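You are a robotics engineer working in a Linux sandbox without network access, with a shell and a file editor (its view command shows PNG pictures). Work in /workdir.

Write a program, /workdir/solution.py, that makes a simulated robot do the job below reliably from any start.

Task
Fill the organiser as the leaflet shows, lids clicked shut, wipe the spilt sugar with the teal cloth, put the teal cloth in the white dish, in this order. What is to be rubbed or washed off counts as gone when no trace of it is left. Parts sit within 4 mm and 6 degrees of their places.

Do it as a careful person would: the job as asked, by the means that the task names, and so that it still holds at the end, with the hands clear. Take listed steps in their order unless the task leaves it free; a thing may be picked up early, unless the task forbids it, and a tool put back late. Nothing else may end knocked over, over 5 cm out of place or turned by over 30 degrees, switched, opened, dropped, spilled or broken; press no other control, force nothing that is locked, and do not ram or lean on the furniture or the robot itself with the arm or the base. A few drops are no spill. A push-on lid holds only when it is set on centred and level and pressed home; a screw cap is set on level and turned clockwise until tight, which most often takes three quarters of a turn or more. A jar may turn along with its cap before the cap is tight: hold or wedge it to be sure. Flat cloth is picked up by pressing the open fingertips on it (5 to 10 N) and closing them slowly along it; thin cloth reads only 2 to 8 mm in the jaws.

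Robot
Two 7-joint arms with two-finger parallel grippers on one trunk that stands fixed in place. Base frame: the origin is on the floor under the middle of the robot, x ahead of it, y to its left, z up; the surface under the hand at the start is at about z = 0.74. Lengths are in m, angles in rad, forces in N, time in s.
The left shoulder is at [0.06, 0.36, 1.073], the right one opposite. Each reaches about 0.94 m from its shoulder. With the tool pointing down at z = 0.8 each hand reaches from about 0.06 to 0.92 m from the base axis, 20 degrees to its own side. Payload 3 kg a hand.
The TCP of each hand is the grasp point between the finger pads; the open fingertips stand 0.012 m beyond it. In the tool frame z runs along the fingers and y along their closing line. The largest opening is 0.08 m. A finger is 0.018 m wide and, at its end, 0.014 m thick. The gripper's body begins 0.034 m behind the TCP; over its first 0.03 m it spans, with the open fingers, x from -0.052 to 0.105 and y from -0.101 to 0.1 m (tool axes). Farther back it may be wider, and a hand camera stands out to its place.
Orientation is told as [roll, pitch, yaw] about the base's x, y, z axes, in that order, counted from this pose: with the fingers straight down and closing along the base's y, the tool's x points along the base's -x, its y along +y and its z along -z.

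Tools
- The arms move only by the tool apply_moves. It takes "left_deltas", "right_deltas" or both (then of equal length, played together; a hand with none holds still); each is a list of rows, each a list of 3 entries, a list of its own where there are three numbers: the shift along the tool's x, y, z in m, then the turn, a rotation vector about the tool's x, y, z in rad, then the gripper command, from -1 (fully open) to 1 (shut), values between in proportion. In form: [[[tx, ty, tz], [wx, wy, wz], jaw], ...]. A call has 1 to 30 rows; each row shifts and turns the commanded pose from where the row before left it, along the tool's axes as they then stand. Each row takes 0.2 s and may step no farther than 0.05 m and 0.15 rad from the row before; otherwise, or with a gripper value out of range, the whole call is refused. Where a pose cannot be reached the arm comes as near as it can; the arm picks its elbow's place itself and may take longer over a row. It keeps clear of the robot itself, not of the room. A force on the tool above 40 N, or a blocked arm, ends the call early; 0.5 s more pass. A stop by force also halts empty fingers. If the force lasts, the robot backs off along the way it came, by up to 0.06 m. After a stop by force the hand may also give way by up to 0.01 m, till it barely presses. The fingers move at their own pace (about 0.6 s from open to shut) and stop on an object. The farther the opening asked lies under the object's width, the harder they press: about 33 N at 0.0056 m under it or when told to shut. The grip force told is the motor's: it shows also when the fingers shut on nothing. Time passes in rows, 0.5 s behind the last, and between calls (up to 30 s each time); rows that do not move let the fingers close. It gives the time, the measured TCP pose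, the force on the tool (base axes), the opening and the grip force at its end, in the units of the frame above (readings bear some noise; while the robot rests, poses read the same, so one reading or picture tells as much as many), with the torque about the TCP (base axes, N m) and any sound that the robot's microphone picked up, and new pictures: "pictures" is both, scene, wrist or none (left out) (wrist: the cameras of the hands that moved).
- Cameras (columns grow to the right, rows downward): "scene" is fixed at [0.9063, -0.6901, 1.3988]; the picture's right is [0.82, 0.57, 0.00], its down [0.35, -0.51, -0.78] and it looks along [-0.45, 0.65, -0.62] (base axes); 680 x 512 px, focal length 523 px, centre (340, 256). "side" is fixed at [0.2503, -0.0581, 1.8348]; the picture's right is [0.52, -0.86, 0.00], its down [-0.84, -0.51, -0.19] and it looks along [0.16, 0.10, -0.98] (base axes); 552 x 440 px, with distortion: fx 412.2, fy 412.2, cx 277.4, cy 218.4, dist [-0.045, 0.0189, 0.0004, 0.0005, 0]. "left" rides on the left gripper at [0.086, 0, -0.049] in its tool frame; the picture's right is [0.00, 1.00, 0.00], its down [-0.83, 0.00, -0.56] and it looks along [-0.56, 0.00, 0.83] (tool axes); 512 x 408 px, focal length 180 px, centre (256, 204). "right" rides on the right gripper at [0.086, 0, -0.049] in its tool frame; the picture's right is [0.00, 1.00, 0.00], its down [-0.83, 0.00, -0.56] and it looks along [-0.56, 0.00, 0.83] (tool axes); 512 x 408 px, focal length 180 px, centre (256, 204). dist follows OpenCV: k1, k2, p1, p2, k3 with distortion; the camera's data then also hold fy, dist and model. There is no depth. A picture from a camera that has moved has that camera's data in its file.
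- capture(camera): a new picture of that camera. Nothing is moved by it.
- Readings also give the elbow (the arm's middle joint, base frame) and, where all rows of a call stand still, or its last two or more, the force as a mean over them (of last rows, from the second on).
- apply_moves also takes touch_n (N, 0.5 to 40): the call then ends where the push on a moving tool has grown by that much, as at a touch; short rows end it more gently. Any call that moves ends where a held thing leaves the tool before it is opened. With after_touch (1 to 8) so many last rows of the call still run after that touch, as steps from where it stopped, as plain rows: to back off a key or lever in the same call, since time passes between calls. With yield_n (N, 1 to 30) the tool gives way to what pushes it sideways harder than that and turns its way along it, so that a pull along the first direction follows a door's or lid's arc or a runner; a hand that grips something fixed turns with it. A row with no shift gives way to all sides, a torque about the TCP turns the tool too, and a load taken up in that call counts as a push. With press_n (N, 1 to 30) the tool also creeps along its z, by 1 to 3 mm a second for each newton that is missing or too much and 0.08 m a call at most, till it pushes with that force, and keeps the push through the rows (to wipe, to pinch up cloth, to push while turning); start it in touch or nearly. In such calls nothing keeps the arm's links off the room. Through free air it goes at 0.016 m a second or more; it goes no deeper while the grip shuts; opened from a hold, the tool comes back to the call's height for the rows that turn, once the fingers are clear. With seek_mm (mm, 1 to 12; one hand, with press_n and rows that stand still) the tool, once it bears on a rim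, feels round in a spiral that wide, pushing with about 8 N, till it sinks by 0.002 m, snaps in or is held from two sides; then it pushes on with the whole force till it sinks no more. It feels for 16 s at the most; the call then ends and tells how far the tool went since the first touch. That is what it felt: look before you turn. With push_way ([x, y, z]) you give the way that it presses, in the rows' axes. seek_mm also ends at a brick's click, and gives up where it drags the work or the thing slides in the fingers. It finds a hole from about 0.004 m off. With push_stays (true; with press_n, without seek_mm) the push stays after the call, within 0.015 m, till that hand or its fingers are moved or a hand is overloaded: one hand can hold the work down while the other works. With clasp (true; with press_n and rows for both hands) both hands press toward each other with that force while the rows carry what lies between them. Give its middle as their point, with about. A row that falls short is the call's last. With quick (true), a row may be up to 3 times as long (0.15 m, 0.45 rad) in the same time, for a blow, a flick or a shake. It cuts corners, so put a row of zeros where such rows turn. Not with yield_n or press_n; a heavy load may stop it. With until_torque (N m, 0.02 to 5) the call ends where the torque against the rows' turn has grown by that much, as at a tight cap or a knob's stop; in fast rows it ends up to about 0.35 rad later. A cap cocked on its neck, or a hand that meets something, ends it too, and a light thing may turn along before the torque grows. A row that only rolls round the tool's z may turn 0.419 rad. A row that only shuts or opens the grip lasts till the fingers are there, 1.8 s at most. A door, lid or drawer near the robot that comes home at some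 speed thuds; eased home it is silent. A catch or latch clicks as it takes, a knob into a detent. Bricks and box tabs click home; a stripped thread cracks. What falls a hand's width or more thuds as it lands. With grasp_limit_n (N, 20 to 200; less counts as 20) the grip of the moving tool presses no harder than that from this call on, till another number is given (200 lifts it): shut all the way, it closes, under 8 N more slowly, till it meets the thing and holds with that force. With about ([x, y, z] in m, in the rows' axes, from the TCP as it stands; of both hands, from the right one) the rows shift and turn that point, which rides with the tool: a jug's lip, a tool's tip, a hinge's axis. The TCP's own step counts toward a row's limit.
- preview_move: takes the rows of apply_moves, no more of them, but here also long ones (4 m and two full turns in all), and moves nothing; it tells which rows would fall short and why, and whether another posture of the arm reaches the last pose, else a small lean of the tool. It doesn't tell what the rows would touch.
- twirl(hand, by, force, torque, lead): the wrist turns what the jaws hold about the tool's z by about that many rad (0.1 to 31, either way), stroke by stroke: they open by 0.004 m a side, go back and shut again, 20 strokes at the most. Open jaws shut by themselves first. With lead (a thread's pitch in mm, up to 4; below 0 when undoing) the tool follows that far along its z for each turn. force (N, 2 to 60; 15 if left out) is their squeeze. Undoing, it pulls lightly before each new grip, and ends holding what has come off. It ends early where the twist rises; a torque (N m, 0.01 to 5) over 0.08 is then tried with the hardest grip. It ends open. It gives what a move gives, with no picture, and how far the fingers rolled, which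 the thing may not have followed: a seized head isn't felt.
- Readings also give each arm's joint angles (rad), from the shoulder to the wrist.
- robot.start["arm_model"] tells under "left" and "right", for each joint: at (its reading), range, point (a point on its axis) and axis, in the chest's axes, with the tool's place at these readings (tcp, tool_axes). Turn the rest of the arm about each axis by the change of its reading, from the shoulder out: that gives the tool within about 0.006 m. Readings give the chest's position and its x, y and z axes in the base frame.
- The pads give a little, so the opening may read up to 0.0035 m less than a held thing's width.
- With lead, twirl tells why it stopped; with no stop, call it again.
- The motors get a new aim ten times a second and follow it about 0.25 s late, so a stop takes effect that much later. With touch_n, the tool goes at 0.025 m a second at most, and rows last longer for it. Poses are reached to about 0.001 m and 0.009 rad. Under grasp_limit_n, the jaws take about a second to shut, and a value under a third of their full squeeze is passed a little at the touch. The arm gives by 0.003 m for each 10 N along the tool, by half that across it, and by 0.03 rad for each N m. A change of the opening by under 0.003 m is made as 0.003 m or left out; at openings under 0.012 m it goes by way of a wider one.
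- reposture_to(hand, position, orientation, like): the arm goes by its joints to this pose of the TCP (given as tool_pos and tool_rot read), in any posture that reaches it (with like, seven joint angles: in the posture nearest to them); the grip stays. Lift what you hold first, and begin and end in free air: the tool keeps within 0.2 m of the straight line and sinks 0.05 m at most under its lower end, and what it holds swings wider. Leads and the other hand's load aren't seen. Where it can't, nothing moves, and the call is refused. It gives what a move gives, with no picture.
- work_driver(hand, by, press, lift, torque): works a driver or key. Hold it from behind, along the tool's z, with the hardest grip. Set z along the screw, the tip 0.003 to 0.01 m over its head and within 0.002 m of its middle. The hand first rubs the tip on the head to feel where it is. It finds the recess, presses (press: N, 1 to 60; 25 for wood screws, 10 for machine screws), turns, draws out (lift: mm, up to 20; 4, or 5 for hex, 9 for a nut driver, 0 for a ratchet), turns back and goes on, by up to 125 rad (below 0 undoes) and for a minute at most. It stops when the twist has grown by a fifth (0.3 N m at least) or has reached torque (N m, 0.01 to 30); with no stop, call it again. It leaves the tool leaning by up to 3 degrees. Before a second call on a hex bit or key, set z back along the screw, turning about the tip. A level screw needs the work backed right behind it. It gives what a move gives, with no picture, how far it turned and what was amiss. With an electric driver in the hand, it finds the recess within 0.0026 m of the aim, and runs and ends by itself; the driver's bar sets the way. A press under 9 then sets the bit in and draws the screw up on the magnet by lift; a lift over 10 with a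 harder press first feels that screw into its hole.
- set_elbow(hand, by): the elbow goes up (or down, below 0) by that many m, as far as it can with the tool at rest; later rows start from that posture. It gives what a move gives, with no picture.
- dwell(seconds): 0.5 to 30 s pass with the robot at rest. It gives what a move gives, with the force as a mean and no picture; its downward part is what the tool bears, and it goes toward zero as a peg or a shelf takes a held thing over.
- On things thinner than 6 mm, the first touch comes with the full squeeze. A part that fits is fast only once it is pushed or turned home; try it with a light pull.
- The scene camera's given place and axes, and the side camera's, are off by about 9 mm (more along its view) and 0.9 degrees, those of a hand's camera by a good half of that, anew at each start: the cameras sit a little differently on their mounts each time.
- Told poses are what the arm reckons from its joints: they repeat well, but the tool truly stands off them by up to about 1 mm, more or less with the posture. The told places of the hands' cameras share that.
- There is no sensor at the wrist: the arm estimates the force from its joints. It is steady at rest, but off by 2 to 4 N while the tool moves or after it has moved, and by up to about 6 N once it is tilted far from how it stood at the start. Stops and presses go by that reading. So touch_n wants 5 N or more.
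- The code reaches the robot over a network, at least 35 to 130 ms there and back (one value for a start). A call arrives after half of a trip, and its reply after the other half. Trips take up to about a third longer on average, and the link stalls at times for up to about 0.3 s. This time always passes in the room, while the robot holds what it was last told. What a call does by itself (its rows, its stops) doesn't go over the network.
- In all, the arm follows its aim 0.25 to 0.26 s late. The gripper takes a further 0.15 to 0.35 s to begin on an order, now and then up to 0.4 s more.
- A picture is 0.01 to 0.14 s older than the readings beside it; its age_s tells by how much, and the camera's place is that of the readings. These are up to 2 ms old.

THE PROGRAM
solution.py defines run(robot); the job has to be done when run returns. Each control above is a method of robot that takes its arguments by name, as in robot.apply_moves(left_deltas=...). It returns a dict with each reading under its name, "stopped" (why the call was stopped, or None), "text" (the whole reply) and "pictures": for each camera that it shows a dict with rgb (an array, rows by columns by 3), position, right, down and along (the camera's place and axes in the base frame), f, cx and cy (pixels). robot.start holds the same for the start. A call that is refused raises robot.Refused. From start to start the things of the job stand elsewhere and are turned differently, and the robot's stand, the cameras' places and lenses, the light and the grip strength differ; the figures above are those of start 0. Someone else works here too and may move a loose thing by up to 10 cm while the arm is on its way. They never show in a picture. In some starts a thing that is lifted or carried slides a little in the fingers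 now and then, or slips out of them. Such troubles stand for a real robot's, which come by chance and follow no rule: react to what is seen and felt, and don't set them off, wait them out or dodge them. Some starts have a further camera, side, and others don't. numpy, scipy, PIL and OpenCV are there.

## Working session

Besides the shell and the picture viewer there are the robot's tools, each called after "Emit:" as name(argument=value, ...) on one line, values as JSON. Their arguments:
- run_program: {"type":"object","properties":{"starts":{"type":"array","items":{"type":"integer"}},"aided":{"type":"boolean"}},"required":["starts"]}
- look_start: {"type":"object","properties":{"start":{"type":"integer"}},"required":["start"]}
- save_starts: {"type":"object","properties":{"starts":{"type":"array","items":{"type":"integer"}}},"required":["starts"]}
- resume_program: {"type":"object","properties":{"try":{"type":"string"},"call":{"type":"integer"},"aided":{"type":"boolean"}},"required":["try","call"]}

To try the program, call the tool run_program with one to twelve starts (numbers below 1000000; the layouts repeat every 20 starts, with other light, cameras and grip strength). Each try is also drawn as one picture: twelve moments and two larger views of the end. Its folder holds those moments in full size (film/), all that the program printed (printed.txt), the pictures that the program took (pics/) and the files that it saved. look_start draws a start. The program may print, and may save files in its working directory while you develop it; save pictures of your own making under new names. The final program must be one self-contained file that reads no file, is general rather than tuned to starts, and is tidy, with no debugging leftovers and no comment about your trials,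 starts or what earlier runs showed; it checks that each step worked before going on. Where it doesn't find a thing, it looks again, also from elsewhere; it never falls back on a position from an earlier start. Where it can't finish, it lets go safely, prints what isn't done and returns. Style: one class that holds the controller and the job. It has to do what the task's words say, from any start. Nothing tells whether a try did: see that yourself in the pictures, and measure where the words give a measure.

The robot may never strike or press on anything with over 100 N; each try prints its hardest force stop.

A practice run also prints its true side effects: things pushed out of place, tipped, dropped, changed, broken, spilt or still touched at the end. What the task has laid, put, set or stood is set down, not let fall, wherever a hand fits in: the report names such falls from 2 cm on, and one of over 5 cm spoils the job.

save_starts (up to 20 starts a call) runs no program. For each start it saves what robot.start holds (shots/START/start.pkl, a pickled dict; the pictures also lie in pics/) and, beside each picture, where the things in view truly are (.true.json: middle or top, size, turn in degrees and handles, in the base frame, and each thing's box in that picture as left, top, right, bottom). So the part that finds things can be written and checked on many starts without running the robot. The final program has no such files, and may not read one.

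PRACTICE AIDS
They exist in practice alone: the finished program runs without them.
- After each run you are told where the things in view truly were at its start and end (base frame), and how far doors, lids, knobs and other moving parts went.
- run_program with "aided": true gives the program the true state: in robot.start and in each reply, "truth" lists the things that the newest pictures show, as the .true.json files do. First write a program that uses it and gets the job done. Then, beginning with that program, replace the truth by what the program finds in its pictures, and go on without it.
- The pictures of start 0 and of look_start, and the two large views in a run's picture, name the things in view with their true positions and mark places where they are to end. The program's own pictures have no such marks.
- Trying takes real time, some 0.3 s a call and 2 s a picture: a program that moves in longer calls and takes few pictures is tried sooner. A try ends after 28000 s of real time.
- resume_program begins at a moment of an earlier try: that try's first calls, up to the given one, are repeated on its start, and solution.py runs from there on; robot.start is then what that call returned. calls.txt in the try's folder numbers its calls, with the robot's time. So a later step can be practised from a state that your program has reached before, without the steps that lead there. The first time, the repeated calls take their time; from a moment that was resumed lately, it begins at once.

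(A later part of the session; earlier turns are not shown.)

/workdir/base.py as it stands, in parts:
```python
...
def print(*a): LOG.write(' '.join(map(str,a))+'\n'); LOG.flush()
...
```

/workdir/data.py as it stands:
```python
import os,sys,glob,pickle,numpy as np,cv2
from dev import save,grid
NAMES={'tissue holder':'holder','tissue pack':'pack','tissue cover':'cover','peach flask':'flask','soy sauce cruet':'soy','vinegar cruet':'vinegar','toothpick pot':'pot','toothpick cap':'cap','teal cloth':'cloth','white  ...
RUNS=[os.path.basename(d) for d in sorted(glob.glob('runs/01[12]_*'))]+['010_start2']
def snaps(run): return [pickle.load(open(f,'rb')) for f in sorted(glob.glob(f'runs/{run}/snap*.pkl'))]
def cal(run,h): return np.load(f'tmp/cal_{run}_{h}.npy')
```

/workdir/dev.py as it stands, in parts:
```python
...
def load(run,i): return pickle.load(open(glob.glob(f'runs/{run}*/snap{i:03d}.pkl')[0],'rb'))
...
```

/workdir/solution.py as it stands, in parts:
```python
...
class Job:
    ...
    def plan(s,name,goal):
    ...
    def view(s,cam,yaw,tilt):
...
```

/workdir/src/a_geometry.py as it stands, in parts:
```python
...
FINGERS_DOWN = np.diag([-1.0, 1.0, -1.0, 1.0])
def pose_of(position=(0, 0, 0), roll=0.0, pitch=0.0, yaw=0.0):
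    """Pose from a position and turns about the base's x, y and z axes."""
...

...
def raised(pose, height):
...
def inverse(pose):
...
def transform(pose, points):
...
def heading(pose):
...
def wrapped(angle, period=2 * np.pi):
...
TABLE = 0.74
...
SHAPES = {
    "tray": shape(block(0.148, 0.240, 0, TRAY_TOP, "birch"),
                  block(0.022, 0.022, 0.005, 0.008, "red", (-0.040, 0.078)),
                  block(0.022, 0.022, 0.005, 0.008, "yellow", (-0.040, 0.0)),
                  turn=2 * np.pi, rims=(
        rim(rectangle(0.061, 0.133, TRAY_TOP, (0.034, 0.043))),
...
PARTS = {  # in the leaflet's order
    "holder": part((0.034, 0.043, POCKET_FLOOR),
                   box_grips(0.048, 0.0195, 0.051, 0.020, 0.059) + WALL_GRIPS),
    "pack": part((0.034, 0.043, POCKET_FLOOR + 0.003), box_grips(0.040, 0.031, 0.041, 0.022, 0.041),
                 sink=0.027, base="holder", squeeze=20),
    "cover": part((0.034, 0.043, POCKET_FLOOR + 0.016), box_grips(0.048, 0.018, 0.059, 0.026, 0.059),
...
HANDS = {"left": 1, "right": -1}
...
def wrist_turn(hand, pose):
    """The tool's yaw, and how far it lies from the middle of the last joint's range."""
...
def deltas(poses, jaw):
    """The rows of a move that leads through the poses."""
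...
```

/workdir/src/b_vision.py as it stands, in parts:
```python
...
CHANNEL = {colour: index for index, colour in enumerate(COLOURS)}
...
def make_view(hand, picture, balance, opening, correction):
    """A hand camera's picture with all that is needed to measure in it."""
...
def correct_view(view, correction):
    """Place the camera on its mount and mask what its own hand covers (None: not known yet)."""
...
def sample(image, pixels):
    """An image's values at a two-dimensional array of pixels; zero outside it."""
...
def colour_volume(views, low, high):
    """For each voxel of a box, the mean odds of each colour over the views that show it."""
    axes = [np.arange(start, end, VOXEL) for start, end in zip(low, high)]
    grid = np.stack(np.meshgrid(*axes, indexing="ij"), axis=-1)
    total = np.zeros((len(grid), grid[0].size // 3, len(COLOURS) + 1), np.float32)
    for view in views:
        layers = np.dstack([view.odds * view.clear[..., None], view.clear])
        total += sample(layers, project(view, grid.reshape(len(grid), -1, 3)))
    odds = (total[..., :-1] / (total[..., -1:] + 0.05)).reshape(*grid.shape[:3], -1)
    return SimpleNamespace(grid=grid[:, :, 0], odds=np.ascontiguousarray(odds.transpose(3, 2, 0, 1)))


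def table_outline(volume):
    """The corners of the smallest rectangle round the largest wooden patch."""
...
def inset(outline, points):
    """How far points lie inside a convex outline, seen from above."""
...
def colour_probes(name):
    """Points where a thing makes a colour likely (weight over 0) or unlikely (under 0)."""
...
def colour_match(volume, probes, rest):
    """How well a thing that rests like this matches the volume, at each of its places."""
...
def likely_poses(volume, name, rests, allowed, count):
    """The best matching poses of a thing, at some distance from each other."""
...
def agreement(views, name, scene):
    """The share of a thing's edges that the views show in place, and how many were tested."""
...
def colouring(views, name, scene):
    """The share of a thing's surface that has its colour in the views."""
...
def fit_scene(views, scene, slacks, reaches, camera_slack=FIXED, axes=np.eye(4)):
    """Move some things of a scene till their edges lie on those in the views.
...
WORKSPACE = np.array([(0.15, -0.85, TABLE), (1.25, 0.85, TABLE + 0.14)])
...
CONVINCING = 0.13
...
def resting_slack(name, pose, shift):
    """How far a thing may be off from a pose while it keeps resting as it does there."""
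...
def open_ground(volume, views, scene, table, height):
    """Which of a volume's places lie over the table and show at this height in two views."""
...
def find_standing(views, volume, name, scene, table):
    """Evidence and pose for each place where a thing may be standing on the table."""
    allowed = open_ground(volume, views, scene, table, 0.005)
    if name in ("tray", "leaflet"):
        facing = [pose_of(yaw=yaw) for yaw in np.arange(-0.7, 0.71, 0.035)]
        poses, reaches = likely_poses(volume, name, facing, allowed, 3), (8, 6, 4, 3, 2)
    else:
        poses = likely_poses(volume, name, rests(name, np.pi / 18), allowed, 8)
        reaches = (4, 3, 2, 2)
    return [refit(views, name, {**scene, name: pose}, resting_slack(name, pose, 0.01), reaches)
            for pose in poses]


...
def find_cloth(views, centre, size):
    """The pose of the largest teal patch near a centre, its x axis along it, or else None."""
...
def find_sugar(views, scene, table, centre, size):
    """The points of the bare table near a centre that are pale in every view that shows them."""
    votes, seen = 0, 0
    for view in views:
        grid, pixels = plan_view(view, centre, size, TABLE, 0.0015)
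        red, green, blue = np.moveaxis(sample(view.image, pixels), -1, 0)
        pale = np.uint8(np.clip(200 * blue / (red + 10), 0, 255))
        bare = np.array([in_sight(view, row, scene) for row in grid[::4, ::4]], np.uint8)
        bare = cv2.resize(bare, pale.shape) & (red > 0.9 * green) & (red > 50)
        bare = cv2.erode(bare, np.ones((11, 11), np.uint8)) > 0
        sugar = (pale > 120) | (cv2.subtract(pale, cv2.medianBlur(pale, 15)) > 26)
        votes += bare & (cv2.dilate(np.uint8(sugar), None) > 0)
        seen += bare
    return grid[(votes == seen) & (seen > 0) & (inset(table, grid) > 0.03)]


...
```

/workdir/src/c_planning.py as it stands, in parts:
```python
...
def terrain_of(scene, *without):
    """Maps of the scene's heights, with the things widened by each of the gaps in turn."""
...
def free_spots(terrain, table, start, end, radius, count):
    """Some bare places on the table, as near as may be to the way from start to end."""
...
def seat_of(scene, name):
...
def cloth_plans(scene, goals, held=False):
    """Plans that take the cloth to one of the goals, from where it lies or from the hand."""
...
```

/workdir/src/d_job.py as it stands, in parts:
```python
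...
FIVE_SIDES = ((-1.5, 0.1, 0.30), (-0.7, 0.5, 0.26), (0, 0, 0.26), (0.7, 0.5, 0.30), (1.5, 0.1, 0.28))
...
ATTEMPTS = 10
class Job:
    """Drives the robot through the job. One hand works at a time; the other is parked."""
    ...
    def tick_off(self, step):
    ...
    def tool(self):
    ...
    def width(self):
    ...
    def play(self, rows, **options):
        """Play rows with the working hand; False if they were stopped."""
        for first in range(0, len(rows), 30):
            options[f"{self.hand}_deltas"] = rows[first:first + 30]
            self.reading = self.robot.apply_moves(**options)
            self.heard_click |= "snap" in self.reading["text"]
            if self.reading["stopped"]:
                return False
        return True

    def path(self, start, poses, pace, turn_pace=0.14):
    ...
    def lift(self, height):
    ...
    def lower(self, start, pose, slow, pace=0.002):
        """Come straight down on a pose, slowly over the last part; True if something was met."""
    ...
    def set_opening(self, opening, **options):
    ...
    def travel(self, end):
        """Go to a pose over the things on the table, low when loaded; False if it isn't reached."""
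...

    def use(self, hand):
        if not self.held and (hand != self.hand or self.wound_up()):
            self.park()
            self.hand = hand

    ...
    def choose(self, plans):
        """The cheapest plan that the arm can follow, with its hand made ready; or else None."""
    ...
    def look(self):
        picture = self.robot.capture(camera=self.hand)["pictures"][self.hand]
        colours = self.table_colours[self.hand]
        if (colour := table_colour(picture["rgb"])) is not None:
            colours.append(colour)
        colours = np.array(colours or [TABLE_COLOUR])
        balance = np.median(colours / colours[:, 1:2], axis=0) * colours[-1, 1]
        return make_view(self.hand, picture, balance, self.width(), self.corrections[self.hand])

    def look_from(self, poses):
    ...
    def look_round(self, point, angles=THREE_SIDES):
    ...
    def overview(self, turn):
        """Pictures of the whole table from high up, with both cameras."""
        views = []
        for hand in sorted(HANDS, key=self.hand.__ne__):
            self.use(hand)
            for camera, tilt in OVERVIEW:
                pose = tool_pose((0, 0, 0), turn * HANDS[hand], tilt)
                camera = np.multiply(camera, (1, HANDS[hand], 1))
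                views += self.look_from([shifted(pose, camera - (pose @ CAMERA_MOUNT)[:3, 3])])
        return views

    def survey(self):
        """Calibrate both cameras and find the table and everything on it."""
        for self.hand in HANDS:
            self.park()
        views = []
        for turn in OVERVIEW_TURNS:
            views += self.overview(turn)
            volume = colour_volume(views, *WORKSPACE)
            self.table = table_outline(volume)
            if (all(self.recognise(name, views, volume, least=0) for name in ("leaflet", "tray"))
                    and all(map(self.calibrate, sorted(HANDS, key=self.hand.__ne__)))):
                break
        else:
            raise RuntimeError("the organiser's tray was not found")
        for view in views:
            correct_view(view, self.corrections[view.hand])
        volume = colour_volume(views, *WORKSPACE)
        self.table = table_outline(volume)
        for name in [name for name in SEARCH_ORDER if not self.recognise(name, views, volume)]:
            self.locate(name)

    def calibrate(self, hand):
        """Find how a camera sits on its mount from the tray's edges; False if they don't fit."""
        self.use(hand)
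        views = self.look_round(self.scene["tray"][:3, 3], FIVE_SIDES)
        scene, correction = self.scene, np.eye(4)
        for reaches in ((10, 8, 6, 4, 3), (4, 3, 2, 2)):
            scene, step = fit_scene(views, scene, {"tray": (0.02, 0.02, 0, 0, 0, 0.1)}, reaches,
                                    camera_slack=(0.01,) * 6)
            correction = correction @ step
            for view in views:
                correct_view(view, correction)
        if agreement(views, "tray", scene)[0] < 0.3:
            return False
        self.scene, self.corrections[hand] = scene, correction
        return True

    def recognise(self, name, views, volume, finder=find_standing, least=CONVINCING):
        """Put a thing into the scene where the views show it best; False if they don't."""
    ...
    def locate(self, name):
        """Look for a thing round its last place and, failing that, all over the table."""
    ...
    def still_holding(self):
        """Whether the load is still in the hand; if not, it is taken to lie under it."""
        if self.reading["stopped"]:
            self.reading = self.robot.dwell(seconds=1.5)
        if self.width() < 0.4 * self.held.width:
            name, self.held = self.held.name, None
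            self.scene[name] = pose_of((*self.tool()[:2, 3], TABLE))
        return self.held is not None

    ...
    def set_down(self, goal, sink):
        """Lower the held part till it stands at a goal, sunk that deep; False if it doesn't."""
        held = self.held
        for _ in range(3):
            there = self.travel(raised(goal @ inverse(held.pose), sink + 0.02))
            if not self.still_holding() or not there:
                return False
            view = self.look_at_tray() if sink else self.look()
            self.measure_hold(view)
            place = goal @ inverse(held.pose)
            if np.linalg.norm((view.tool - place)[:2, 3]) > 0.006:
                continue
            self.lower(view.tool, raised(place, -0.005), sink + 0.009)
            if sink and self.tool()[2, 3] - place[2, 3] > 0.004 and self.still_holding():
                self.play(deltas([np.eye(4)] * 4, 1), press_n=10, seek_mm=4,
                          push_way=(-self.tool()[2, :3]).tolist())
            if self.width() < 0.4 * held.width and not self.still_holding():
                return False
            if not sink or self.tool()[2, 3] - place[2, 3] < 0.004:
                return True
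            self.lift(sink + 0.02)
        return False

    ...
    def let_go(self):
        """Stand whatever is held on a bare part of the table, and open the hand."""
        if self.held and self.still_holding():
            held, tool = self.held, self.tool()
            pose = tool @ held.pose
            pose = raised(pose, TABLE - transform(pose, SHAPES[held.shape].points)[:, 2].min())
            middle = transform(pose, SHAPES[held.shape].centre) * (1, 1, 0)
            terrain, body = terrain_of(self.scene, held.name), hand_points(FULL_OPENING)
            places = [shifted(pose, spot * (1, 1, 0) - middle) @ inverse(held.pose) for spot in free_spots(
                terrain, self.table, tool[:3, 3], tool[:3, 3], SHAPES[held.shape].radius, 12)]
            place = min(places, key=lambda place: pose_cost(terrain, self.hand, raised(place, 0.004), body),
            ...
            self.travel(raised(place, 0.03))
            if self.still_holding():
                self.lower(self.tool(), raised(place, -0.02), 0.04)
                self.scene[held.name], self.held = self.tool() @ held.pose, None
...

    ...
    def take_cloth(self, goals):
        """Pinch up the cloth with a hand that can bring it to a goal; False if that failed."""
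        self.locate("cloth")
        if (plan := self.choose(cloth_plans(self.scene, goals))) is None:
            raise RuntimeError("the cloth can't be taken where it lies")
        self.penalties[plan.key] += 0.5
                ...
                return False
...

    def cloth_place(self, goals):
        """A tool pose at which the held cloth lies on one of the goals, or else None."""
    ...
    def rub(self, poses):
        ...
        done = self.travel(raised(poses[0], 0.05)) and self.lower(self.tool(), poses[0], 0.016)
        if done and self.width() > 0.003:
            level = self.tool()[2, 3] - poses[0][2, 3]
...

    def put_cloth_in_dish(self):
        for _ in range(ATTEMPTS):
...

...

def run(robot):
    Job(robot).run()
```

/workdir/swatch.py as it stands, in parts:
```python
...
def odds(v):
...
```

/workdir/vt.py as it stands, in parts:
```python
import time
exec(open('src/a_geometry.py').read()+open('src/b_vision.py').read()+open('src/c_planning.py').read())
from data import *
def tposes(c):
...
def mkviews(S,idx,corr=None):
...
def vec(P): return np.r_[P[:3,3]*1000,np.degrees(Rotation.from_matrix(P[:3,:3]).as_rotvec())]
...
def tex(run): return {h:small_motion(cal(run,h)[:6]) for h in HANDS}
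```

```bash
cd /workdir && python - <<'E'
p='src/d_job.py'; s=open(p).read()
s=s.replace('''        return make_view(self.hand, picture, balance, self.width(), self.corrections[self.hand])
''','''        view = make_view(self.hand, picture, balance, self.width(), self.corrections[self.hand])
        if self.held and self.held.name == "cloth":
            cloth = view.odds[..., [CHANNEL["teal"], CHANNEL["black"]]].sum(axis=-1) > 0.4
            view.clear[cv2.dilate(np.uint8(cloth), None, iterations=4) > 0] = 0
        return view
''')
s=s.replace('''        if self.reading["stopped"]:
            self.reading = self.robot.dwell''','''        if "left the tool" in self.reading["text"]:
            self.reading = self.robot.dwell''')
s=s.replace('''            if sink and self.tool()[2, 3] - place[2, 3] > 0.004 and self.still_holding():
                self.play(deltas([np.eye(4)] * 4, 1), press_n=10, seek_mm=4,
                          push_way=(-self.tool()[2, :3]).tolist())
            if self.width() < 0.4 * held.width and not self.still_holding():
                return False
''','''            if self.still_holding() and sink and self.tool()[2, 3] - place[2, 3] > 0.004:
                self.play(deltas([np.eye(4)] * 4, 1), press_n=10, seek_mm=4,
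                          push_way=(-self.tool()[2, :3]).tolist())
            if not self.still_holding():
                return False
''')
s=s.replace('''        if self.width() < 0.4 * self.held.width:''','''        if self.held and self.width() < 0.4 * self.held.width:''')
s=s.replace('''        if self.held and self.still_holding():
            held, tool''','''        if self.still_holding():
            held, tool''')
s=s.replace('''        if done and self.width() > 0.003:''','''        if done and self.still_holding():''')
s=s.replace('''        if (plan := self.choose(cloth_plans(self.scene, goals))) is None:
            raise''','''        plan = (self.choose(cloth_plans(self.scene, goals))
                or self.choose(cloth_plans(self.scene, self.places_for_both_hands())))
        if plan is None:
            raise''')
a=s.index('    def put_cloth_in_dish(self):'); b=s.index('def run(robot):')
s=s[:a]+'''    def places_for_both_hands(self):
        between = np.array([0.45, 0, TABLE])
        return [pose_of(spot) for spot in free_spots(terrain_of(self.scene, "cloth"), self.table,
                                                     between, between, 0.08, 1)]

    def put_cloth_in_dish(self):
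        for _ in range(ATTEMPTS):
            goals = [self.scene["dish"] @ pose_of(yaw=yaw) for yaw in np.arange(4) * np.pi / 4]
            if not (self.held or self.take_cloth(goals)):
                continue
            if (place := self.cloth_place(goals)) is None:
                if (place := self.cloth_place(self.places_for_both_hands())) is None:
                    break
                self.lay_cloth(place)
            elif self.dish_is_under(place) and self.lay_cloth(place):
                return self.tick_off("put the cloth in the dish")
        raise RuntimeError("the cloth could not be laid in the dish")

    def dish_is_under(self, place):
        """Bring the cloth over a place and look whether the dish still stands there."""
        if not self.travel(raised(place, 0.12)) or not self.still_holding():
            return False
        before = self.scene["dish"]
        if refit([self.look()], "dish", self.scene, resting_slack("dish", before, 0.002))[0] < CONVINCING:
            self.locate("dish")
        return np.linalg.norm((self.scene["dish"] - before)[:2, 3]) < 0.01

    def lay_cloth(self, place):
        """Lay the held cloth down and let it go; False if it isn't seen there afterwards."""
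        if not self.travel(raised(place, 0.05)) or not self.still_holding():
            return False
        self.lower(self.tool(), raised(place, 0.002), 0.02)
        self.set_opening(0.04)
        self.scene["cloth"], self.held = pose_of((*place[:2, 3], TABLE)), None
        self.lift(0.14)
        pose = find_cloth([self.look()], place[:3, 3], 0.3)
        return pose is not None and np.linalg.norm((pose - place)[:2, 3]) < 0.03


'''+s[b:]
s=s.replace('''            self.still_holding()
            if len(traces)''','''            self.still_holding()
            if len(traces)''')
open(p,'w').write(s)
p='src/b_vision.py'; s=open(p).read()
s=s.replace('''        bare = cv2.resize(bare, pale.shape) & (red > 0.9 * green) & (red > 50)
        bare = cv2.erode(bare, np.ones((11, 11), np.uint8)) > 0
''','''        bare = cv2.erode(cv2.resize(bare, pale.shape), None, iterations=6) > 0
''').replace("red, green, blue = np.moveaxis(sample(view.image, pixels), -1, 0)","red, _, blue = np.moveaxis(sample(view.image, pixels), -1, 0)")
open(p,'w').write(s)
E
cat > src/spy.py <<'E'


# ======================= development only =======================
import pickle, sys, time, traceback, zlib
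LOG=open(globals().get('LOGNAME','log.txt'),'w'); DEPTH=[0]; TRUTH={}; JOB=[None]
def log(*a): LOG.write(' '*DEPTH[0]+' '.join(map(str,a))+'\n'); LOG.flush()
NAMES={'tissue holder':'holder','tissue pack':'pack','tissue cover':'cover','peach flask':'flask','soy sauce cruet':'soy','vinegar cruet':'vinegar','toothpick pot':'pot','toothpick cap':'cap','teal cloth':'cloth','white dish':'dish','leaflet':'leaflet','spilt sugar':'sugar'}
def f3(x,k=1000): return '['+' '.join('%.1f'%(v*k) for v in np.ravel(x))+']'
def terr(name,P):
    t=TRUTH.get(name.replace('squeezed ',''))
    if name=='tray' and 'sugar' in TRUTH: return 'err'+f3(P[:2,3]-TRUTH['sugar']['centre'][:2]-(0.175,0.025))+f3(heading(P),57.3)
    if not t or P is None: return ''
    s='err'+f3(transform(P,SHAPES[name].centre)-t['centre'])
    if SHAPES[name].turn and 'yaw' in t: s+=f3(wrapped(heading(P)-np.radians(t['yaw']+90*(name=='leaflet')),SHAPES[name].turn),57.3)
    tilt=np.degrees(np.arccos(np.clip(P[2,2],-1,1)))
    if name!='leaflet' and (tilt>1 or (t.get('tilt') or 0)>1): s+=' tilt %.0f/%s'%(tilt,t.get('tilt'))
    return s
class Spy:
    def __init__(s,robot):
        s.r=robot; s.Refused=robot.Refused; s.n=0; s.pics=0; s.rec=open('rec.pkl','wb') if not globals().get('REPLAY') else None; s.start=robot.start; s.note('start',{},robot.start)
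    def note(s,name,k,r):
        if s.rec:
            d={a:b for a,b in r.items() if a!='arm_model'}
            d['pictures']={c:{**p,'rgb':cv2.imencode('.png',p['rgb'])[1]} for c,p in (r.get('pictures') or {}).items() if name!='start'}
            pickle.dump((name,k,d),s.rec); s.rec.flush()
        held=JOB[0] and JOB[0].held and JOB[0].held.name
        for t in r.get('truth') or []:
            if 'centre' not in t or t['name'] not in NAMES: continue
            n=NAMES[t['name']]; old=TRUTH.get(n); TRUTH[n]=t
            if old and n!=held and np.linalg.norm(np.subtract(old['centre'],t['centre']))>0.004: log('MOVED',n,old['centre'],t['centre'],t.get('tilt'))
    def __getattr__(s,name):
        def call(**k):
            s.n+=1; r=getattr(s.r,name)(**k); s.note(name,k,r); h=JOB[0].hand
            opt={a:(b if not isinstance(b,list) else len(b)) for a,b in k.items()}
            if name=='capture': log('#%d pic %d'%(s.n,s.pics),h); s.pics+=1
            elif name=='preview_move':
                if 'fall short' in r['text']: log('#%d preview'%s.n,r['text'][:170].replace('\n',' '))
            else:
                ex=[x[:200] for x in r['text'].split('\n') if not x.startswith(('left_','right_','clock','chest','left joints','right joints','stops so far')) and 'changed by as much' not in x]
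                log('#%d'%s.n,name if name!='apply_moves' else '',*['%s=%s'%(a.replace('_deltas',''),b) for a,b in opt.items()],'t',r['clock'],f3(r[h+'_tool_pos']),f3(r[h+'_tool_rot'],57.3),'F',f3(r[h+'_wrist_force'],1),'w',r[h+'_grip_width'],'q3 %.2f'%r[h+'_joint angles'][2],'STOP' if r['stopped'] else '',ex or '')
            return r
        return call
def show(x):
    if isinstance(x,SimpleNamespace) and hasattr(x,'pick'):
        g=lambda T:'%.0f/%.0f'%(np.degrees(wrist_turn(x.hand,T)[0]),np.degrees(Rotation.from_matrix((T@FINGERS_DOWN)[:3,:3]).as_euler('xyz')[1]))
        return 'plan(%s %s c%.1f %s>%s %s)'%(x.key,'seat' if getattr(x,'seat',0) else 'RELAY' if x.key[0] in PARTS and x.key[2]!='press' else '',x.cost,g(x.pick),g(x.place),f3(x.place[:3,3]))
    if isinstance(x,(str,bool,np.bool_,float,int)) or x is None: return str(x)
    if isinstance(x,list): return str(x) if all(isinstance(v,str) for v in x) else 'list%d'%len(x)
    return '.'
def trace(name):
    f=getattr(Job,name)
    def g(self,*a,**k):
        JOB[0]=self; quiet=name in('recognise','missing_from','measure_hold','reaches','choose','seated')
        if not quiet: log('>',name,*map(show,a))
        DEPTH[0]+=1; t=time.process_time(); before=self.held and self.held.pose
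        try: r=f(self,*a,**k)
        finally: DEPTH[0]-=1
        ex=''
        if name=='recognise' and a[0] in self.scene: ex=terr(a[0],self.scene[a[0]])
        if name=='calibrate' and r: C=self.corrections[a[0]]; ex=f3(C[:3,3])+f3(Rotation.from_matrix(C[:3,:3]).as_rotvec(),57.3)+terr('tray',self.scene['tray'])
        if name=='measure_hold': ex=terr(self.held.name,a[0].tool@self.held.pose)+(' HOLD CHANGED'+f3(transform(self.held.pose,SHAPES[self.held.name].centre)-transform(before,SHAPES[self.held.name].centre)) if before is not self.held.pose else '')
        if name=='fit_part' and a[0] in TRUTH: ex='RESULT '+terr(a[0],seat_of(self.scene,a[0]))
        if not(name=='missing_from' and not r): log('<',name,show(a[0]) if a and quiet else '','FAIL' if r is False or r is np.False_ else show(r),ex,'cpu %.1f'%(time.process_time()-t))
        return r
    setattr(Job,name,g)
for _n in ('survey calibrate recognise locate missing_from choose fit_part approach grasp measure_hold set_down release press_home inspect_organiser take_cloth wipe_up_sugar rub put_cloth_in_dish dish_is_under lay_cloth let_go').split(): trace(_n)
_refit=refit
def refit(views,name,scene,*a,**k):
    r=_refit(views,name,scene,*a,**k); who=sys._getframe(1).f_code.co_name
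    if who in('approach','grasp','release','inspect_organiser','dish_is_under') or who=='missing_from' and r[0]<0.2 or globals().get('VERBOSE'):
        log('fit',who,name,'ev %.2f'%r[0],'moved',f3((r[1]-scene[name])[:3,3]),terr(name,r[1]))
    return r
def _finder(f):
    def g(views,volume,name,*a):
        r=sorted(f(views,volume,name,*a),key=lambda e:-e[0]); c=lambda P:transform(P,SHAPES[name].centre)
        other=[e[0] for e in r if np.linalg.norm(c(e[1])-c(r[0][1]))>0.015]
        if r: log('found',name,'%.2f'%r[0][0],'next %.2f'%max(other,default=0),f3(c(r[0][1])))
        return r
    return g
find_standing=_finder(find_standing); find_fallen=_finder(find_fallen); Job.recognise.__closure__[0].cell_contents.__defaults__=(find_standing,CONVINCING)
_sugar=find_sugar
def find_sugar(*a):
    r=_sugar(*a); log('sugar',len(r),f3(r.min(0)[:2])+f3(r.max(0)[:2]) if len(r) else '',TRUTH.get('sugar',{}).get('centre')); return r
def run(robot):
    job=Job(Spy(robot)); JOB[0]=job
    try: job.run()
    except Exception: log(traceback.format_exc()); raise
    log('END',job.left_to_do,'cpu %.0f'%time.process_time())
E
cat > build.sh <<'E'
#!/bin/bash
# build.sh [final]
cd /workdir; cat src/a_geometry.py src/b_vision.py src/c_planning.py src/d_job.py > tmp/final.py
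if [ "$1" = final ]; then cp tmp/final.py solution.py; else cat tmp/final.py src/spy.py $2 > solution.py; fi
python -c "import ast;ast.parse(open('solution.py').read())" && wc -l solution.py
E
chmod +x build.sh; ./build.sh; python -m pyflakes tmp/final.py 2>&1 | head
cat > tmp/t3.py <<'E'
import sys; sys.path.insert(0,'.')
from vt import *
for run in RUNS[:int(sys.argv[1])]:
    S=snaps(run); T=tposes(S[15]); t0=time.time()
    idx=[i for i in range(16) if S[i]['tag']=='survey']
    V=mkviews(S,idx); vol=colour_volume(V,*WORKSPACE); O=table_outline(vol); sc={}; out=[]
    for n in('leaflet','tray'):
        r=sorted(find_standing(V,vol,n,sc,O),key=lambda e:-e[0]); sc[n]=r[0][1]; out.append('%s %s %s'%(n,np.round([e[0] for e in r],3),vec(inverse(T[n])@sc[n])[[0,1,5]]))
    corr={}
    for h in HANDS:
        W=mkviews(S,[i for i in range(16) if S[i]['tag']=='calib' and S[i]['cam']==h]); C=np.eye(4)
        for reaches in ((10, 8, 6, 4, 3), (4, 3, 2, 2)):
            sc,step=fit_scene(W,sc,{"tray":(0.02,0.02,0,0,0,0.1)},reaches,camera_slack=(0.01,)*6); C=C@step
            for v in W: correct_view(v,C)
        corr[h]=C; out.append('%s ag %.2f d %s tray %s'%(h,agreement(W,'tray',sc)[0],vec(inverse(tex(run)[h])@C),vec(inverse(T['tray'])@sc['tray'])[[0,1,5]]))
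    for v in V: correct_view(v,corr[v.hand])
    vol=colour_volume(V,*WORKSPACE); O=table_outline(vol); o2=[]
    for n in ("leaflet","dish","cloth","cover","holder","pack","flask","soy","vinegar","pot","cap"):
        if n=='cloth': sc[n]=find_cloth(V,WORKSPACE.mean(0),1.7); o2.append('cloth %.0f'%(1000*np.linalg.norm((sc[n]-T[n])[:2,3]))); continue
        r=sorted(find_standing(V,vol,n,{k:v for k,v in sc.items() if k!=n},O),key=lambda e:-e[0]); sc[n]=r[0][1]
        o2.append('%s %.2f/%.2f %.0f'%(n,r[0][0],max([e[0] for e in r if np.linalg.norm((e[1]-T[n])[:2,3])>0.015],default=0),1000*np.linalg.norm((sc[n]-T[n])[:2,3])))
    print(run,'%.0fs'%(time.time()-t0),'\n  '.join(out),'\n  ',' | '.join(o2),flush=True)
E
python tmp/t3.py 12
```

```text
1667 solution.py
python3.13: No module named pyflakes
011_start1 10s leaflet [0.25 0.04 0.01] [-3.33  7.44 -0.13]
  tray [0.21 0.04 0.04] [-1.05  9.24  0.74]
  left ag 0.60 d [ 0.25  0.05 -0.72  0.13 -0.05  0.2 ] tray [0.48 1.28 0.02]
  right ag 0.71 d [-0.02  0.43  0.71  0.12  0.01  0.07] tray [ 0.96 -0.26  0.37] 
   leaflet 0.29/0.08 2 | dish 0.27/0.05 2 | cloth 2 | cover 0.42/0.26 2 | holder 0.42/0.21 3 | pack 0.34/0.22 1 | flask 0.27/0.05 0 | soy 0.46/0.03 3 | vinegar 0.39/0.04 1 | pot 0.34/0.08 2 | cap 0.24/0.11 0
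011_start10 9s leaflet [0.19 0.07 0.02] [-1.46 -5.49 -0.34]
  tray [0.2  0.06 0.04] [-0.1   0.04  0.58]
  left ag 0.73 d [ 0.03 -0.25 -2.5  -0.03  0.03 -0.06] tray [-0.41 -0.    0.07]
  right ag 0.67 d [-0.01  0.28 -0.44  0.06 -0.02 -0.09] tray [0.19 0.78 0.37] 
   leaflet 0.26/0.07 0 | dish 0.31/0.09 1 | cloth 5 | cover 0.48/0.24 1 | holder 0.46/0.21 1 | pack 0.29/0.13 0 | flask 0.26/0.02 0 | soy 0.40/0.03 0 | vinegar 0.48/0.04 0 | pot 0.39/0.07 1 | cap 0.28/0.11 1
011_start6 9s leaflet [0.1  0.03 0.01] [-271.49 -486.35  -13.71]
  tray [0.22 0.04 0.04] [-1.75 -0.9  -0.23]
  left ag 0.65 d [ 0.01 -0.75  0.52 -0.07  0.    0.01] tray [-0.72  1.35 -0.01]
  right ag 0.70 d [ 0.13  0.52 -0.77  0.1  -0.02  0.  ] tray [-0.08  0.24  0.11] 
   leaflet 0.30/0.10 2 | dish 0.24/0.05 2 | cloth 2 | cover 0.46/0.26 2 | holder 0.43/0.24 2 | pack 0.34/0.14 1 | flask 0.24/0.06 1 | soy 0.44/0.04 2 | vinegar 0.40/0.12 0 | pot 0.39/0.06 1 | cap 0.21/0.12 1
012_start23 10s leaflet [0.16 0.02 0.01] [9.35 4.86 1.07]
  tray [0.13 0.04 0.04] [ 5.94 -8.04 -1.57]
  left ag 0.67 d [-0.64  0.21 -0.85  0.03  0.14 -0.32] tray [1.11 0.01 0.23]
  right ag 0.67 d [ 0.47 -0.26  2.33 -0.   -0.11  0.24] tray [0.39 0.36 0.02] 
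   leaflet 0.29/0.14 2 | dish 0.34/0.08 1 | cloth 7 | cover 0.48/0.24 1 | holder 0.45/0.18 1 | pack 0.37/0.22 1 | flask 0.25/0.02 1 | soy 0.41/0.03 1 | vinegar 0.32/0.04 1 | pot 0.34/0.10 1 | cap 0.25/0.13 1
012_start24 10s leaflet [0.2  0.02 0.01] [ 4.84 -0.72  0.45]
  tray [0.2  0.04 0.04] [ 5.98  1.62 -0.28]
  left ag 0.62 d [ 0.42  0.45  1.01  0.06 -0.06  0.02] tray [-0.37  0.32 -0.02]
  right ag 0.73 d [ 0.56 -0.14  1.03  0.01 -0.1   0.21] tray [ 0.2   0.01 -0.04] 
   leaflet 0.28/0.08 1 | dish 0.25/0.06 0 | cloth 4 | cover 0.54/0.27 1 | holder 0.40/0.20 1 | pack 0.29/0.13 1 | flask 0.27/0.05 0 | soy 0.45/0.09 1 | vinegar 0.41/0.06 1 | pot 0.40/0.10 0 | cap 0.29/0.10 1
012_start25 10s leaflet [0.04 0.04 0.01] [-257.48 -131.51  -14.85]
  tray [0.01 0.01 0.01] [-160.08  -74.03   39.95]
  left ag 0.12 d [-2.52  1.4  -6.48  0.34  0.56  0.7 ] tray [-163.79  -70.34   41.26]
  right ag 0.14 d [ 2.25 -2.32 -6.61  0.04 -1.04 -0.07] tray [-170.89  -71.78   42.26] 
   leaflet 0.19/0.04 4 | dish 0.24/0.06 3 | cloth 1 | cover 0.38/0.17 3 | holder 0.20/0.07 15 | pack 0.33/0.20 2 | flask 0.21/0.03 2 | soy 0.02/0.02 516 | vinegar 0.33/0.02 4 | pot 0.30/0.11 6 | cap 0.21/0.20 5
012_start27 10s leaflet [0.03 0.01 0.01] [-302.53 -172.99   -1.81]
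  tray [0.01 0.01 0.01] [-155.07 -105.15   16.26]
  left ag 0.12 d [-3.14 -5.04 10.72 -0.08  0.89  0.97] tray [-151.12 -104.21   15.28]
  right ag 0.14 d [-5.64 -7.8  -1.38 -1.03  1.11 -0.33] tray [-157.16 -110.15   14.06] 
   leaflet 0.12/0.12 15 | dish 0.17/0.04 4 | cloth 4 | cover 0.17/0.17 2 | holder 0.20/0.12 9 | pack 0.19/0.12 10 | flask 0.11/0.04 14 | soy 0.02/0.02 181 | vinegar 0.12/0.05 14 | pot 0.22/0.10 2 | cap 0.14/0.11 6
012_start28 10s leaflet [0.16 0.03 0.01] [ 0.44 28.35 -0.38]
  tray [0.24 0.04 0.04] [-2.17 -0.95 -0.53]
  left ag 0.69 d [-0.14  0.35  1.96  0.08  0.01 -0.06] tray [-0.38  0.47  0.25]
  right ag 0.72 d [ 1.08  0.32 -1.8   0.12 -0.19  0.16] tray [-0.14 -0.53 -0.7 ] 
   leaflet 0.29/0.03 3 | dish 0.32/0.08 1 | cloth 4 | cover 0.38/0.17 1 | holder 0.31/0.15 1 | pack 0.27/0.15 0 | flask 0.23/0.02 1 | soy 0.39/0.07 1 | vinegar 0.32/0.05 2 | pot 0.34/0.07 2 | cap 0.24/0.11 2
012_start29 10s leaflet [0.09 0.03 0.01] [-143.27 -500.01   32.4 ]
  tray [0.22 0.06 0.01] [ 3.65 -4.7  -0.34]
  left ag 0.69 d [ 0.31  0.88  0.44  0.09 -0.06  0.03] tray [-0.24  1.4  -0.07]
  right ag 0.69 d [ 1.17 -0.19  2.78 -0.02 -0.2   0.03] tray [ 0.69  0.19 -0.42] 
   leaflet 0.25/0.06 1 | dish 0.24/0.07 1 | cloth 4 | cover 0.37/0.18 1 | holder 0.34/0.16 2 | pack 0.32/0.16 1 | flask 0.24/0.04 2 | soy 0.37/0.07 1 | vinegar 0.41/0.12 1 | pot 0.33/0.05 1 | cap 0.26/0.11 1
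012_start31 11s leaflet [0.09 0.03 0.01] [-278.68 -585.7     5.86]
  tray [0.18 0.05 0.04] [-1.91  3.53 -0.3 ]
  left ag 0.70 d [ 0.09  0.85 -0.18  0.14  0.01  0.04] tray [1.05 0.23 0.06]
  right ag 0.64 d [-0.89 -0.64 -0.58 -0.15  0.18 -0.03] tray [-0.48 -0.31  0.36] 
   leaflet 0.14/0.14 55 | dish 0.30/0.08 1 | cloth 4 | cover 0.40/0.19 0 | holder 0.40/0.20 1 | pack 0.33/0.17 0 | flask 0.24/0.05 1 | soy 0.37/0.03 0 | vinegar 0.38/0.07 1 | pot 0.29/0.10 1 | cap 0.28/0.16 1
012_start32 10s leaflet [0.14 0.02 0.01] [-2.71  0.19 -0.14]
  tray [0.18 0.04 0.01] [ 3.58 -5.3  -0.16]
  left ag 0.71 d [-1.11  0.03 -2.05 -0.    0.25 -0.52] tray [0.43 1.09 0.15]
  right ag 0.69 d [-0.02 -0.01  2.57 -0.01  0.02 -0.08] tray [ 1.15 -0.    0.17] 
   leaflet 0.31/0.07 2 | dish 0.31/0.10 1 | cloth 4 | cover 0.47/0.27 1 | holder 0.42/0.20 2 | pack 0.37/0.22 1 | flask 0.28/0.06 1 | soy 0.47/0.05 1 | vinegar 0.39/0.07 1 | pot 0.36/0.06 2 | cap 0.28/0.11 1
010_start2 10s leaflet [0.29 0.02 0.01] [-2.9  -3.45 -0.18]
  tray [0.22 0.04 0.04] [-0.13 -1.74  0.18]
  left ag 0.68 d [ 1.23  0.45 -1.4   0.02 -0.17 -0.07] tray [-0.58 -0.28 -0.2 ]
  right ag 0.72 d [-0.66  0.42  3.86  0.    0.07 -0.13] tray [0.01 0.16 0.44] 
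   leaflet 0.30/0.06 2 | dish 0.27/0.08 1 | cloth 4 | cover 0.38/0.20 1 | holder 0.40/0.20 2 | pack 0.25/0.13 1 | flask 0.24/0.02 1 | soy 0.39/0.05 2 | vinegar 0.40/0.05 2 | pot 0.31/0.12 1 | cap 0.27/0.12 1
```

```bash
cd /workdir && cat mkcal.py; cat tv1.py | head -30; python - <<'E'
from vt import *
C=pickle.load(open('tmp/traycal.pkl','rb'))
for run in RUNS:
    T=tposes(snaps(run)[15]); print(run,*[vec(inverse(tex(run)[h])@C[run][h]) for h in HANDS],vec(inverse(T['tray'])@C[run]['tray'])[[0,1,5]])
E
```

```text
import sys,os
from dev import *
for d in sorted(glob.glob('runs/01[012]_*')):
    S=[pickle.load(open(f,'rb')) for f in sorted(glob.glob(d+'/snap*.pkl'))[:16]]
    for h in ('left','right'):
        out=f'tmp/cal_{os.path.basename(d)}_{h}.npy'
        cs=[c for c in S if c['cam']==h and c['tag'] in('survey','calib')]
        if os.path.exists(out) or len(cs)<5: continue
        try: x=texcal(cs,verbose=False)
        except Exception as e: print(d,h,e); continue
        np.save(out,x); print(d,h,len(cs),np.round(x[:3]*1000,1),np.round(np.degrees(x[3:6]),2),round(x[6]*1000,2),[round(c['f'],1) for c in cs[:1]],cs[0]['cx'],cs[0]['cy'],cs[0].get('dist'),flush=True)
from vt import *
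for run in RUNS:
    S=snaps(run); T=tposes(S[15]); t0=time.time()
    for h in HANDS:
        idx=[i for i in range(16) if S[i]['cam']==h and S[i]['tag'] in('survey','calib')]
        V=mkviews(S,idx)
        vol=colour_volume(V[:3],(0.15,-0.7,0.74),(1.1,0.7,0.78))
        P=likely_poses(vol,'tray',[pose_of(yaw=y) for y in np.arange(36)*np.pi/18],1,1)[0]
        c,sc=calibrate(V,{'tray':P},['tray'],np.eye(4),(10,8,6,4,3,2,2,2))
        x=cal(run,h)
        print(run,h[0],'coarse',vec(inverse(T['tray'])@P)[[0,1,5]],'tray',vec(inverse(T['tray'])@sc['tray'])[[0,1,5]],'cal diff',vec(inverse(small_motion(x[:6]))@c),'%.1f'%(x[6]*1000),'agr %.2f'%agreement(V,'tray',sc)[0])
    print(time.time()-t0)
save(grid([draw(v,sc,k=3,crop=('tray',760,600)) for v in V[3:7]],2))
011_start1 [ 0.24  0.29 -0.8   0.18 -0.06  0.23] [ 1.    0.17  0.7   0.08 -0.19  0.43] [ 0.93 -0.25 -0.03]
011_start10 [-0.18  0.04 -2.5   0.03  0.07  0.06] [ 0.84  0.34 -0.42  0.07 -0.18  0.19] [0.16 0.77 0.03]
011_start6 [ 0.04 -0.65  0.45 -0.06 -0.01  0.01] [ 0.68 -0.09 -0.7  -0.02 -0.13  0.1 ] [-0.1   0.25 -0.01]
012_start23 [ 0.25 -0.03 -0.84 -0.02 -0.03 -0.1 ] [-0.14 -0.26  2.32 -0.    0.01  0.22] [0.39 0.35 0.08]
012_start24 [ 0.31  0.53  0.98  0.08 -0.05 -0.01] [ 0.52 -0.4   1.09 -0.05 -0.1   0.16] [0.18 0.02 0.01]
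012_start25 [ 0.15  0.28  0.22 -0.05 -0.05  0.31] [ 0.54  1.41 -0.02  0.25 -0.1  -0.14] [0.2  1.16 0.05]
012_start27 [-0.   -0.2   0.01  0.01  0.01 -0.07] [ 0.24 -0.03  2.07 -0.01 -0.02 -0.22] [ 0.37  0.77 -0.01]
012_start28 [ 0.16  0.33  1.97  0.08 -0.05  0.06] [ 0.29 -0.25 -1.69  0.01 -0.03 -0.37] [-0.15 -0.51 -0.14]
012_start29 [ 0.42  0.59  0.52  0.03 -0.08 -0.03] [ 0.72 -0.21  2.75 -0.02 -0.12 -0.31] [ 0.64  0.25 -0.05]
012_start31 [ 0.03  0.24 -0.04  0.02  0.02  0.08] [-0.18 -0.62 -0.57 -0.14  0.04  0.21] [-0.48 -0.3   0.09]
012_start32 [-0.41  0.   -2.04 -0.01  0.1  -0.39] [ 0.06 -0.02  2.57 -0.01  0.01  0.11] [ 1.16 -0.04 -0.03]
010_start2 [ 1.75  0.16 -1.36 -0.03 -0.27 -0.16] [ 0.54  0.51  3.87  0.02 -0.17  0.3 ] [-0.    0.16 -0.03]
```

```bash
cd /workdir && python - <<'E'
p='src/d_job.py'; s=open(p).read()
s=s.replace('''                    and all(map(self.calibrate, sorted(HANDS, key=self.hand.__ne__)))):''','''                    and all(self.calibrate(hand, views) for hand in self.both_hands())):''')
s=s.replace('''for hand in sorted(HANDS, key=self.hand.__ne__):''','''for hand in self.both_hands():''')
s=s.replace('''    def use(self, hand):''','''    def both_hands(self):
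        return sorted(HANDS, key=lambda hand: hand != self.hand)

    def use(self, hand):''')
s=s.replace('''        for view in views:
            correct_view(view, self.corrections[view.hand])
        volume''','''        volume''')
s=s.replace('''    def calibrate(self, hand):''','''    def calibrate(self, hand, overview):''')
s=s.replace('''        views = self.look_round(self.scene["tray"][:3, 3], FIVE_SIDES)
        scene, correction = self.scene, np.eye(4)
        for reaches in ((10, 8, 6, 4, 3), (4, 3, 2, 2)):
''','''        views = self.look_round(self.scene["tray"][:3, 3], FIVE_SIDES)
        views += [view for view in overview if view.hand == hand]
        scene, correction = self.scene, np.eye(4)
        for view in views:
            correct_view(view, None)
        for reaches in ((10, 8, 6, 4, 3), (4, 3, 2, 2)):
''')
open(p,'w').write(s)
p='src/b_vision.py'; s=open(p).read()
s=s.replace('''    allowed = open_ground(volume, views, scene, table, 0.005)
    if name in ("tray", "leaflet"):
        facing = [pose_of(yaw=yaw) for yaw in np.arange(-0.7, 0.71, 0.035)]
        poses, reaches = likely_poses(volume, name, facing, allowed, 3), (8, 6, 4, 3, 2)
    else:
''','''    if name in ("tray", "leaflet"):
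        facing = [pose_of(yaw=yaw) for yaw in np.arange(-0.7, 0.71, 0.035)]
        poses = likely_poses(volume, name, facing, inset(table, volume.grid) > 0, 3)
        reaches = (8, 6, 4, 3, 2)
    else:
        allowed = open_ground(volume, views, scene, table, 0.005)
''')
open(p,'w').write(s)
s=open('tmp/t3.py').read()
s=s.replace("if S[i]['tag']=='calib' and S[i]['cam']==h]","if S[i]['tag'] in('calib','survey') and S[i]['cam']==h]").replace("'\\n  '.join(out),'\\n  ',' | '.join(o2)","' '.join(out[:2]),'\\n  ',' '.join(out[2:]),'\\n  ',o2[0],o2[-1]")
open('tmp/t3.py','w').write(s)
E
python tmp/t3.py 12
```

```text
011_start1 11s leaflet [0.25 0.04 0.01] [-3.33  7.44 -0.13] tray [0.21 0.04 0.04] [-1.05  9.24  0.74] 
   left ag 0.59 d [ 0.24  0.3  -0.8   0.18 -0.06  0.23] tray [ 0.46  1.3  -0.  ] right ag 0.70 d [ 1.    0.17  0.7   0.08 -0.19  0.43] tray [ 0.93 -0.25 -0.03] 
   leaflet 0.28/0.03 1 cap 0.25/0.12 0
011_start10 10s leaflet [0.19 0.07 0.02] [-1.46 -5.49 -0.34] tray [0.2  0.06 0.04] [-0.1   0.04  0.58] 
   left ag 0.72 d [-0.17  0.05 -2.5   0.03  0.06  0.06] tray [-0.41  0.   -0.04] right ag 0.66 d [ 0.84  0.35 -0.41  0.07 -0.18  0.19] tray [0.16 0.77 0.03] 
   leaflet 0.29/0.07 0 cap 0.29/0.12 1
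011_start6 11s leaflet [0.17 0.1  0.01] [-5.57 -0.44  0.74] tray [0.22 0.04 0.04] [-1.75 -0.9  -0.23] 
   left ag 0.64 d [ 0.05 -0.65  0.45 -0.06 -0.01  0.01] tray [-0.71  1.34 -0.01] right ag 0.68 d [ 0.68 -0.09 -0.71 -0.02 -0.13  0.1 ] tray [-0.1   0.25 -0.01] 
   leaflet 0.30/0.09 1 cap 0.21/0.13 1
012_start23 11s leaflet [0.16 0.02 0.01] [9.35 4.86 1.07] tray [0.13 0.04 0.04] [ 5.94 -8.04 -1.57] 
   left ag 0.67 d [ 0.25 -0.03 -0.83 -0.02 -0.03 -0.1 ] tray [1.13 0.02 0.  ] right ag 0.67 d [-0.14 -0.26  2.32 -0.    0.01  0.22] tray [0.39 0.35 0.08] 
   leaflet 0.29/0.02 1 cap 0.26/0.12 1
012_start24 11s leaflet [0.2  0.02 0.01] [ 4.84 -0.72  0.45] tray [0.2  0.04 0.04] [ 5.98  1.62 -0.28] 
   left ag 0.61 d [ 0.31  0.53  0.98  0.08 -0.05 -0.01] tray [-0.38  0.35  0.03] right ag 0.71 d [ 0.52 -0.4   1.09 -0.05 -0.1   0.16] tray [0.18 0.02 0.01] 
   leaflet 0.28/0.08 1 cap 0.29/0.07 0
012_start25 11s leaflet [0.17 0.04 0.01] [ 0.18 -3.9   0.91] tray [0.25 0.04 0.01] [ 1.16 -4.1   0.53] 
   left ag 0.63 d [ 0.15  0.28  0.22 -0.05 -0.04  0.31] tray [-0.33 -0.71 -0.12] right ag 0.69 d [ 0.54  1.41 -0.02  0.25 -0.1  -0.14] tray [0.2  1.16 0.05] 
   leaflet 0.26/0.05 1 cap 0.26/0.11 0
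012_start27 11s leaflet [0.18 0.03 0.01] [-1.45  9.22  0.7 ] tray [0.21 0.04 0.01] [-3.29  2.29  0.21] 
   left ag 0.62 d [-0.   -0.2   0.01  0.01  0.01 -0.06] tray [-0.52  1.01 -0.1 ] right ag 0.67 d [ 0.24 -0.03  2.07 -0.01 -0.02 -0.22] tray [ 0.37  0.77 -0.01] 
   leaflet 0.28/0.03 1 cap 0.29/0.12 1
012_start28 12s leaflet [0.16 0.03 0.01] [ 0.44 28.35 -0.38] tray [0.24 0.04 0.04] [-2.17 -0.95 -0.53] 
   left ag 0.68 d [ 0.16  0.33  1.97  0.08 -0.05  0.06] tray [-0.39  0.49  0.12] right ag 0.71 d [ 0.29 -0.25 -1.69  0.01 -0.03 -0.37] tray [-0.15 -0.51 -0.14] 
   leaflet 0.31/0.02 1 cap 0.29/0.12 1
012_start29 11s leaflet [0.19 0.03 0.01] [ 5.29  4.04 -0.68] tray [0.22 0.06 0.01] [ 3.65 -4.7  -0.34] 
   left ag 0.67 d [ 0.42  0.59  0.51  0.03 -0.08 -0.03] tray [-0.26  1.42 -0.02] right ag 0.68 d [ 0.72 -0.21  2.75 -0.02 -0.12 -0.31] tray [ 0.64  0.25 -0.05] 
   leaflet 0.29/0.02 0 cap 0.27/0.12 0
012_start31 10s leaflet [0.13 0.09 0.03] [ 2.96  1.04 -2.13] tray [0.18 0.05 0.04] [-1.91  3.53 -0.3 ] 
   left ag 0.67 d [ 0.03  0.24 -0.05  0.02  0.02  0.08] tray [0.99 0.22 0.04] right ag 0.61 d [-0.18 -0.62 -0.57 -0.14  0.04  0.21] tray [-0.48 -0.3   0.09] 
   leaflet 0.29/0.09 0 cap 0.28/0.11 1
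012_start32 11s leaflet [0.14 0.02 0.01] [-2.71  0.19 -0.14] tray [0.18 0.04 0.01] [ 3.58 -5.3  -0.16] 
   left ag 0.69 d [-0.41  0.   -2.04 -0.01  0.1  -0.39] tray [ 0.44  1.1  -0.  ] right ag 0.69 d [ 0.06 -0.02  2.57 -0.01  0.01  0.11] tray [ 1.16 -0.04 -0.03] 
   leaflet 0.31/0.01 1 cap 0.28/0.11 0
010_start2 11s leaflet [0.29 0.02 0.01] [-2.9  -3.45 -0.18] tray [0.22 0.04 0.04] [-0.13 -1.74  0.18] 
   left ag 0.68 d [ 1.75  0.16 -1.36 -0.03 -0.27 -0.16] tray [-0.56 -0.23 -0.13] right ag 0.70 d [ 0.54  0.51  3.87  0.02 -0.17  0.3 ] tray [-0.    0.16 -0.03] 
   leaflet 0.34/0.02 0 cap 0.29/0.13 0
```

```bash
cd /workdir && cat > tmp/t4.py <<'E'
import sys; sys.path.insert(0,'.')
from vt import *
for run in RUNS:
    S=snaps(run); T=tposes(S[15])
    V=mkviews(S,[i for i in range(16) if S[i]['tag']=='survey']); vol=colour_volume(V,*WORKSPACE); O=table_outline(vol); out=[]
    for n in('leaflet',):
        facing = [pose_of(yaw=yaw) for yaw in np.arange(-0.7, 0.71, 0.035)]
        sc=np.stack([colour_match(vol,colour_probes(n),r) for r in facing]).max(0)
        for P in likely_poses(vol,n,facing,inset(O,vol.grid)>0,3):
            i=np.unravel_index(np.linalg.norm(vol.grid-P[:3,3],axis=-1).argmin(),sc.shape)
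            e,F=refit(V,n,{n:P},resting_slack(n,P,0.01),(8,6,4,3,2))
            out.append('col %.2f ag %.2f co %.2f d %3.0f'%(sc[i],agreement(V,n,{n:F})[0],colouring(V,n,{n:F}),1000*np.linalg.norm((F-T[n])[:2,3])))
    print(run,' | '.join(out),flush=True)
E
python tmp/t4.py
```

```text
011_start1 col 0.45 ag 0.63 co 0.40 d   8 | col 0.34 ag 0.23 co 0.15 d 279 | col 0.34 ag 0.23 co 0.07 d 262
011_start10 col 0.35 ag 0.42 co 0.45 d   6 | col 0.34 ag 0.16 co 0.16 d 320 | col 0.27 ag 0.22 co 0.34 d 552
011_start6 col 0.45 ag 0.47 co 0.36 d   6 | col 0.30 ag 0.14 co 0.04 d 293 | col 0.26 ag 0.34 co 0.29 d 557
012_start23 col 0.39 ag 0.38 co 0.43 d  11 | col 0.34 ag 0.13 co 0.15 d 431 | col 0.32 ag 0.15 co 0.10 d 326
012_start24 col 0.38 ag 0.55 co 0.36 d   5 | col 0.27 ag 0.19 co 0.08 d 284 | col 0.21 ag 0.13 co 0.13 d 315
012_start25 col 0.46 ag 0.50 co 0.33 d   4 | col 0.35 ag 0.25 co 0.18 d 289 | col 0.31 ag 0.12 co 0.09 d 248
012_start27 col 0.46 ag 0.18 co 0.17 d 348 | col 0.45 ag 0.45 co 0.40 d   9 | col 0.40 ag 0.12 co 0.05 d 298
012_start28 col 0.40 ag 0.40 co 0.41 d  28 | col 0.31 ag 0.14 co 0.19 d 238 | col 0.26 ag 0.14 co 0.09 d 544
012_start29 col 0.48 ag 0.51 co 0.37 d   7 | col 0.43 ag 0.16 co 0.16 d 395 | col 0.36 ag 0.16 co 0.06 d 261
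012_start31 col 0.39 ag 0.31 co 0.43 d   3 | col 0.33 ag 0.23 co 0.39 d 649 | col 0.31 ag 0.14 co 0.18 d 476
012_start32 col 0.37 ag 0.39 co 0.36 d   3 | col 0.33 ag 0.21 co 0.07 d 257 | col 0.26 ag 0.22 co 0.06 d 293
010_start2 col 0.42 ag 0.64 co 0.45 d   5 | col 0.30 ag 0.15 co 0.03 d 336 | col 0.27 ag 0.15 co 0.16 d 312
```

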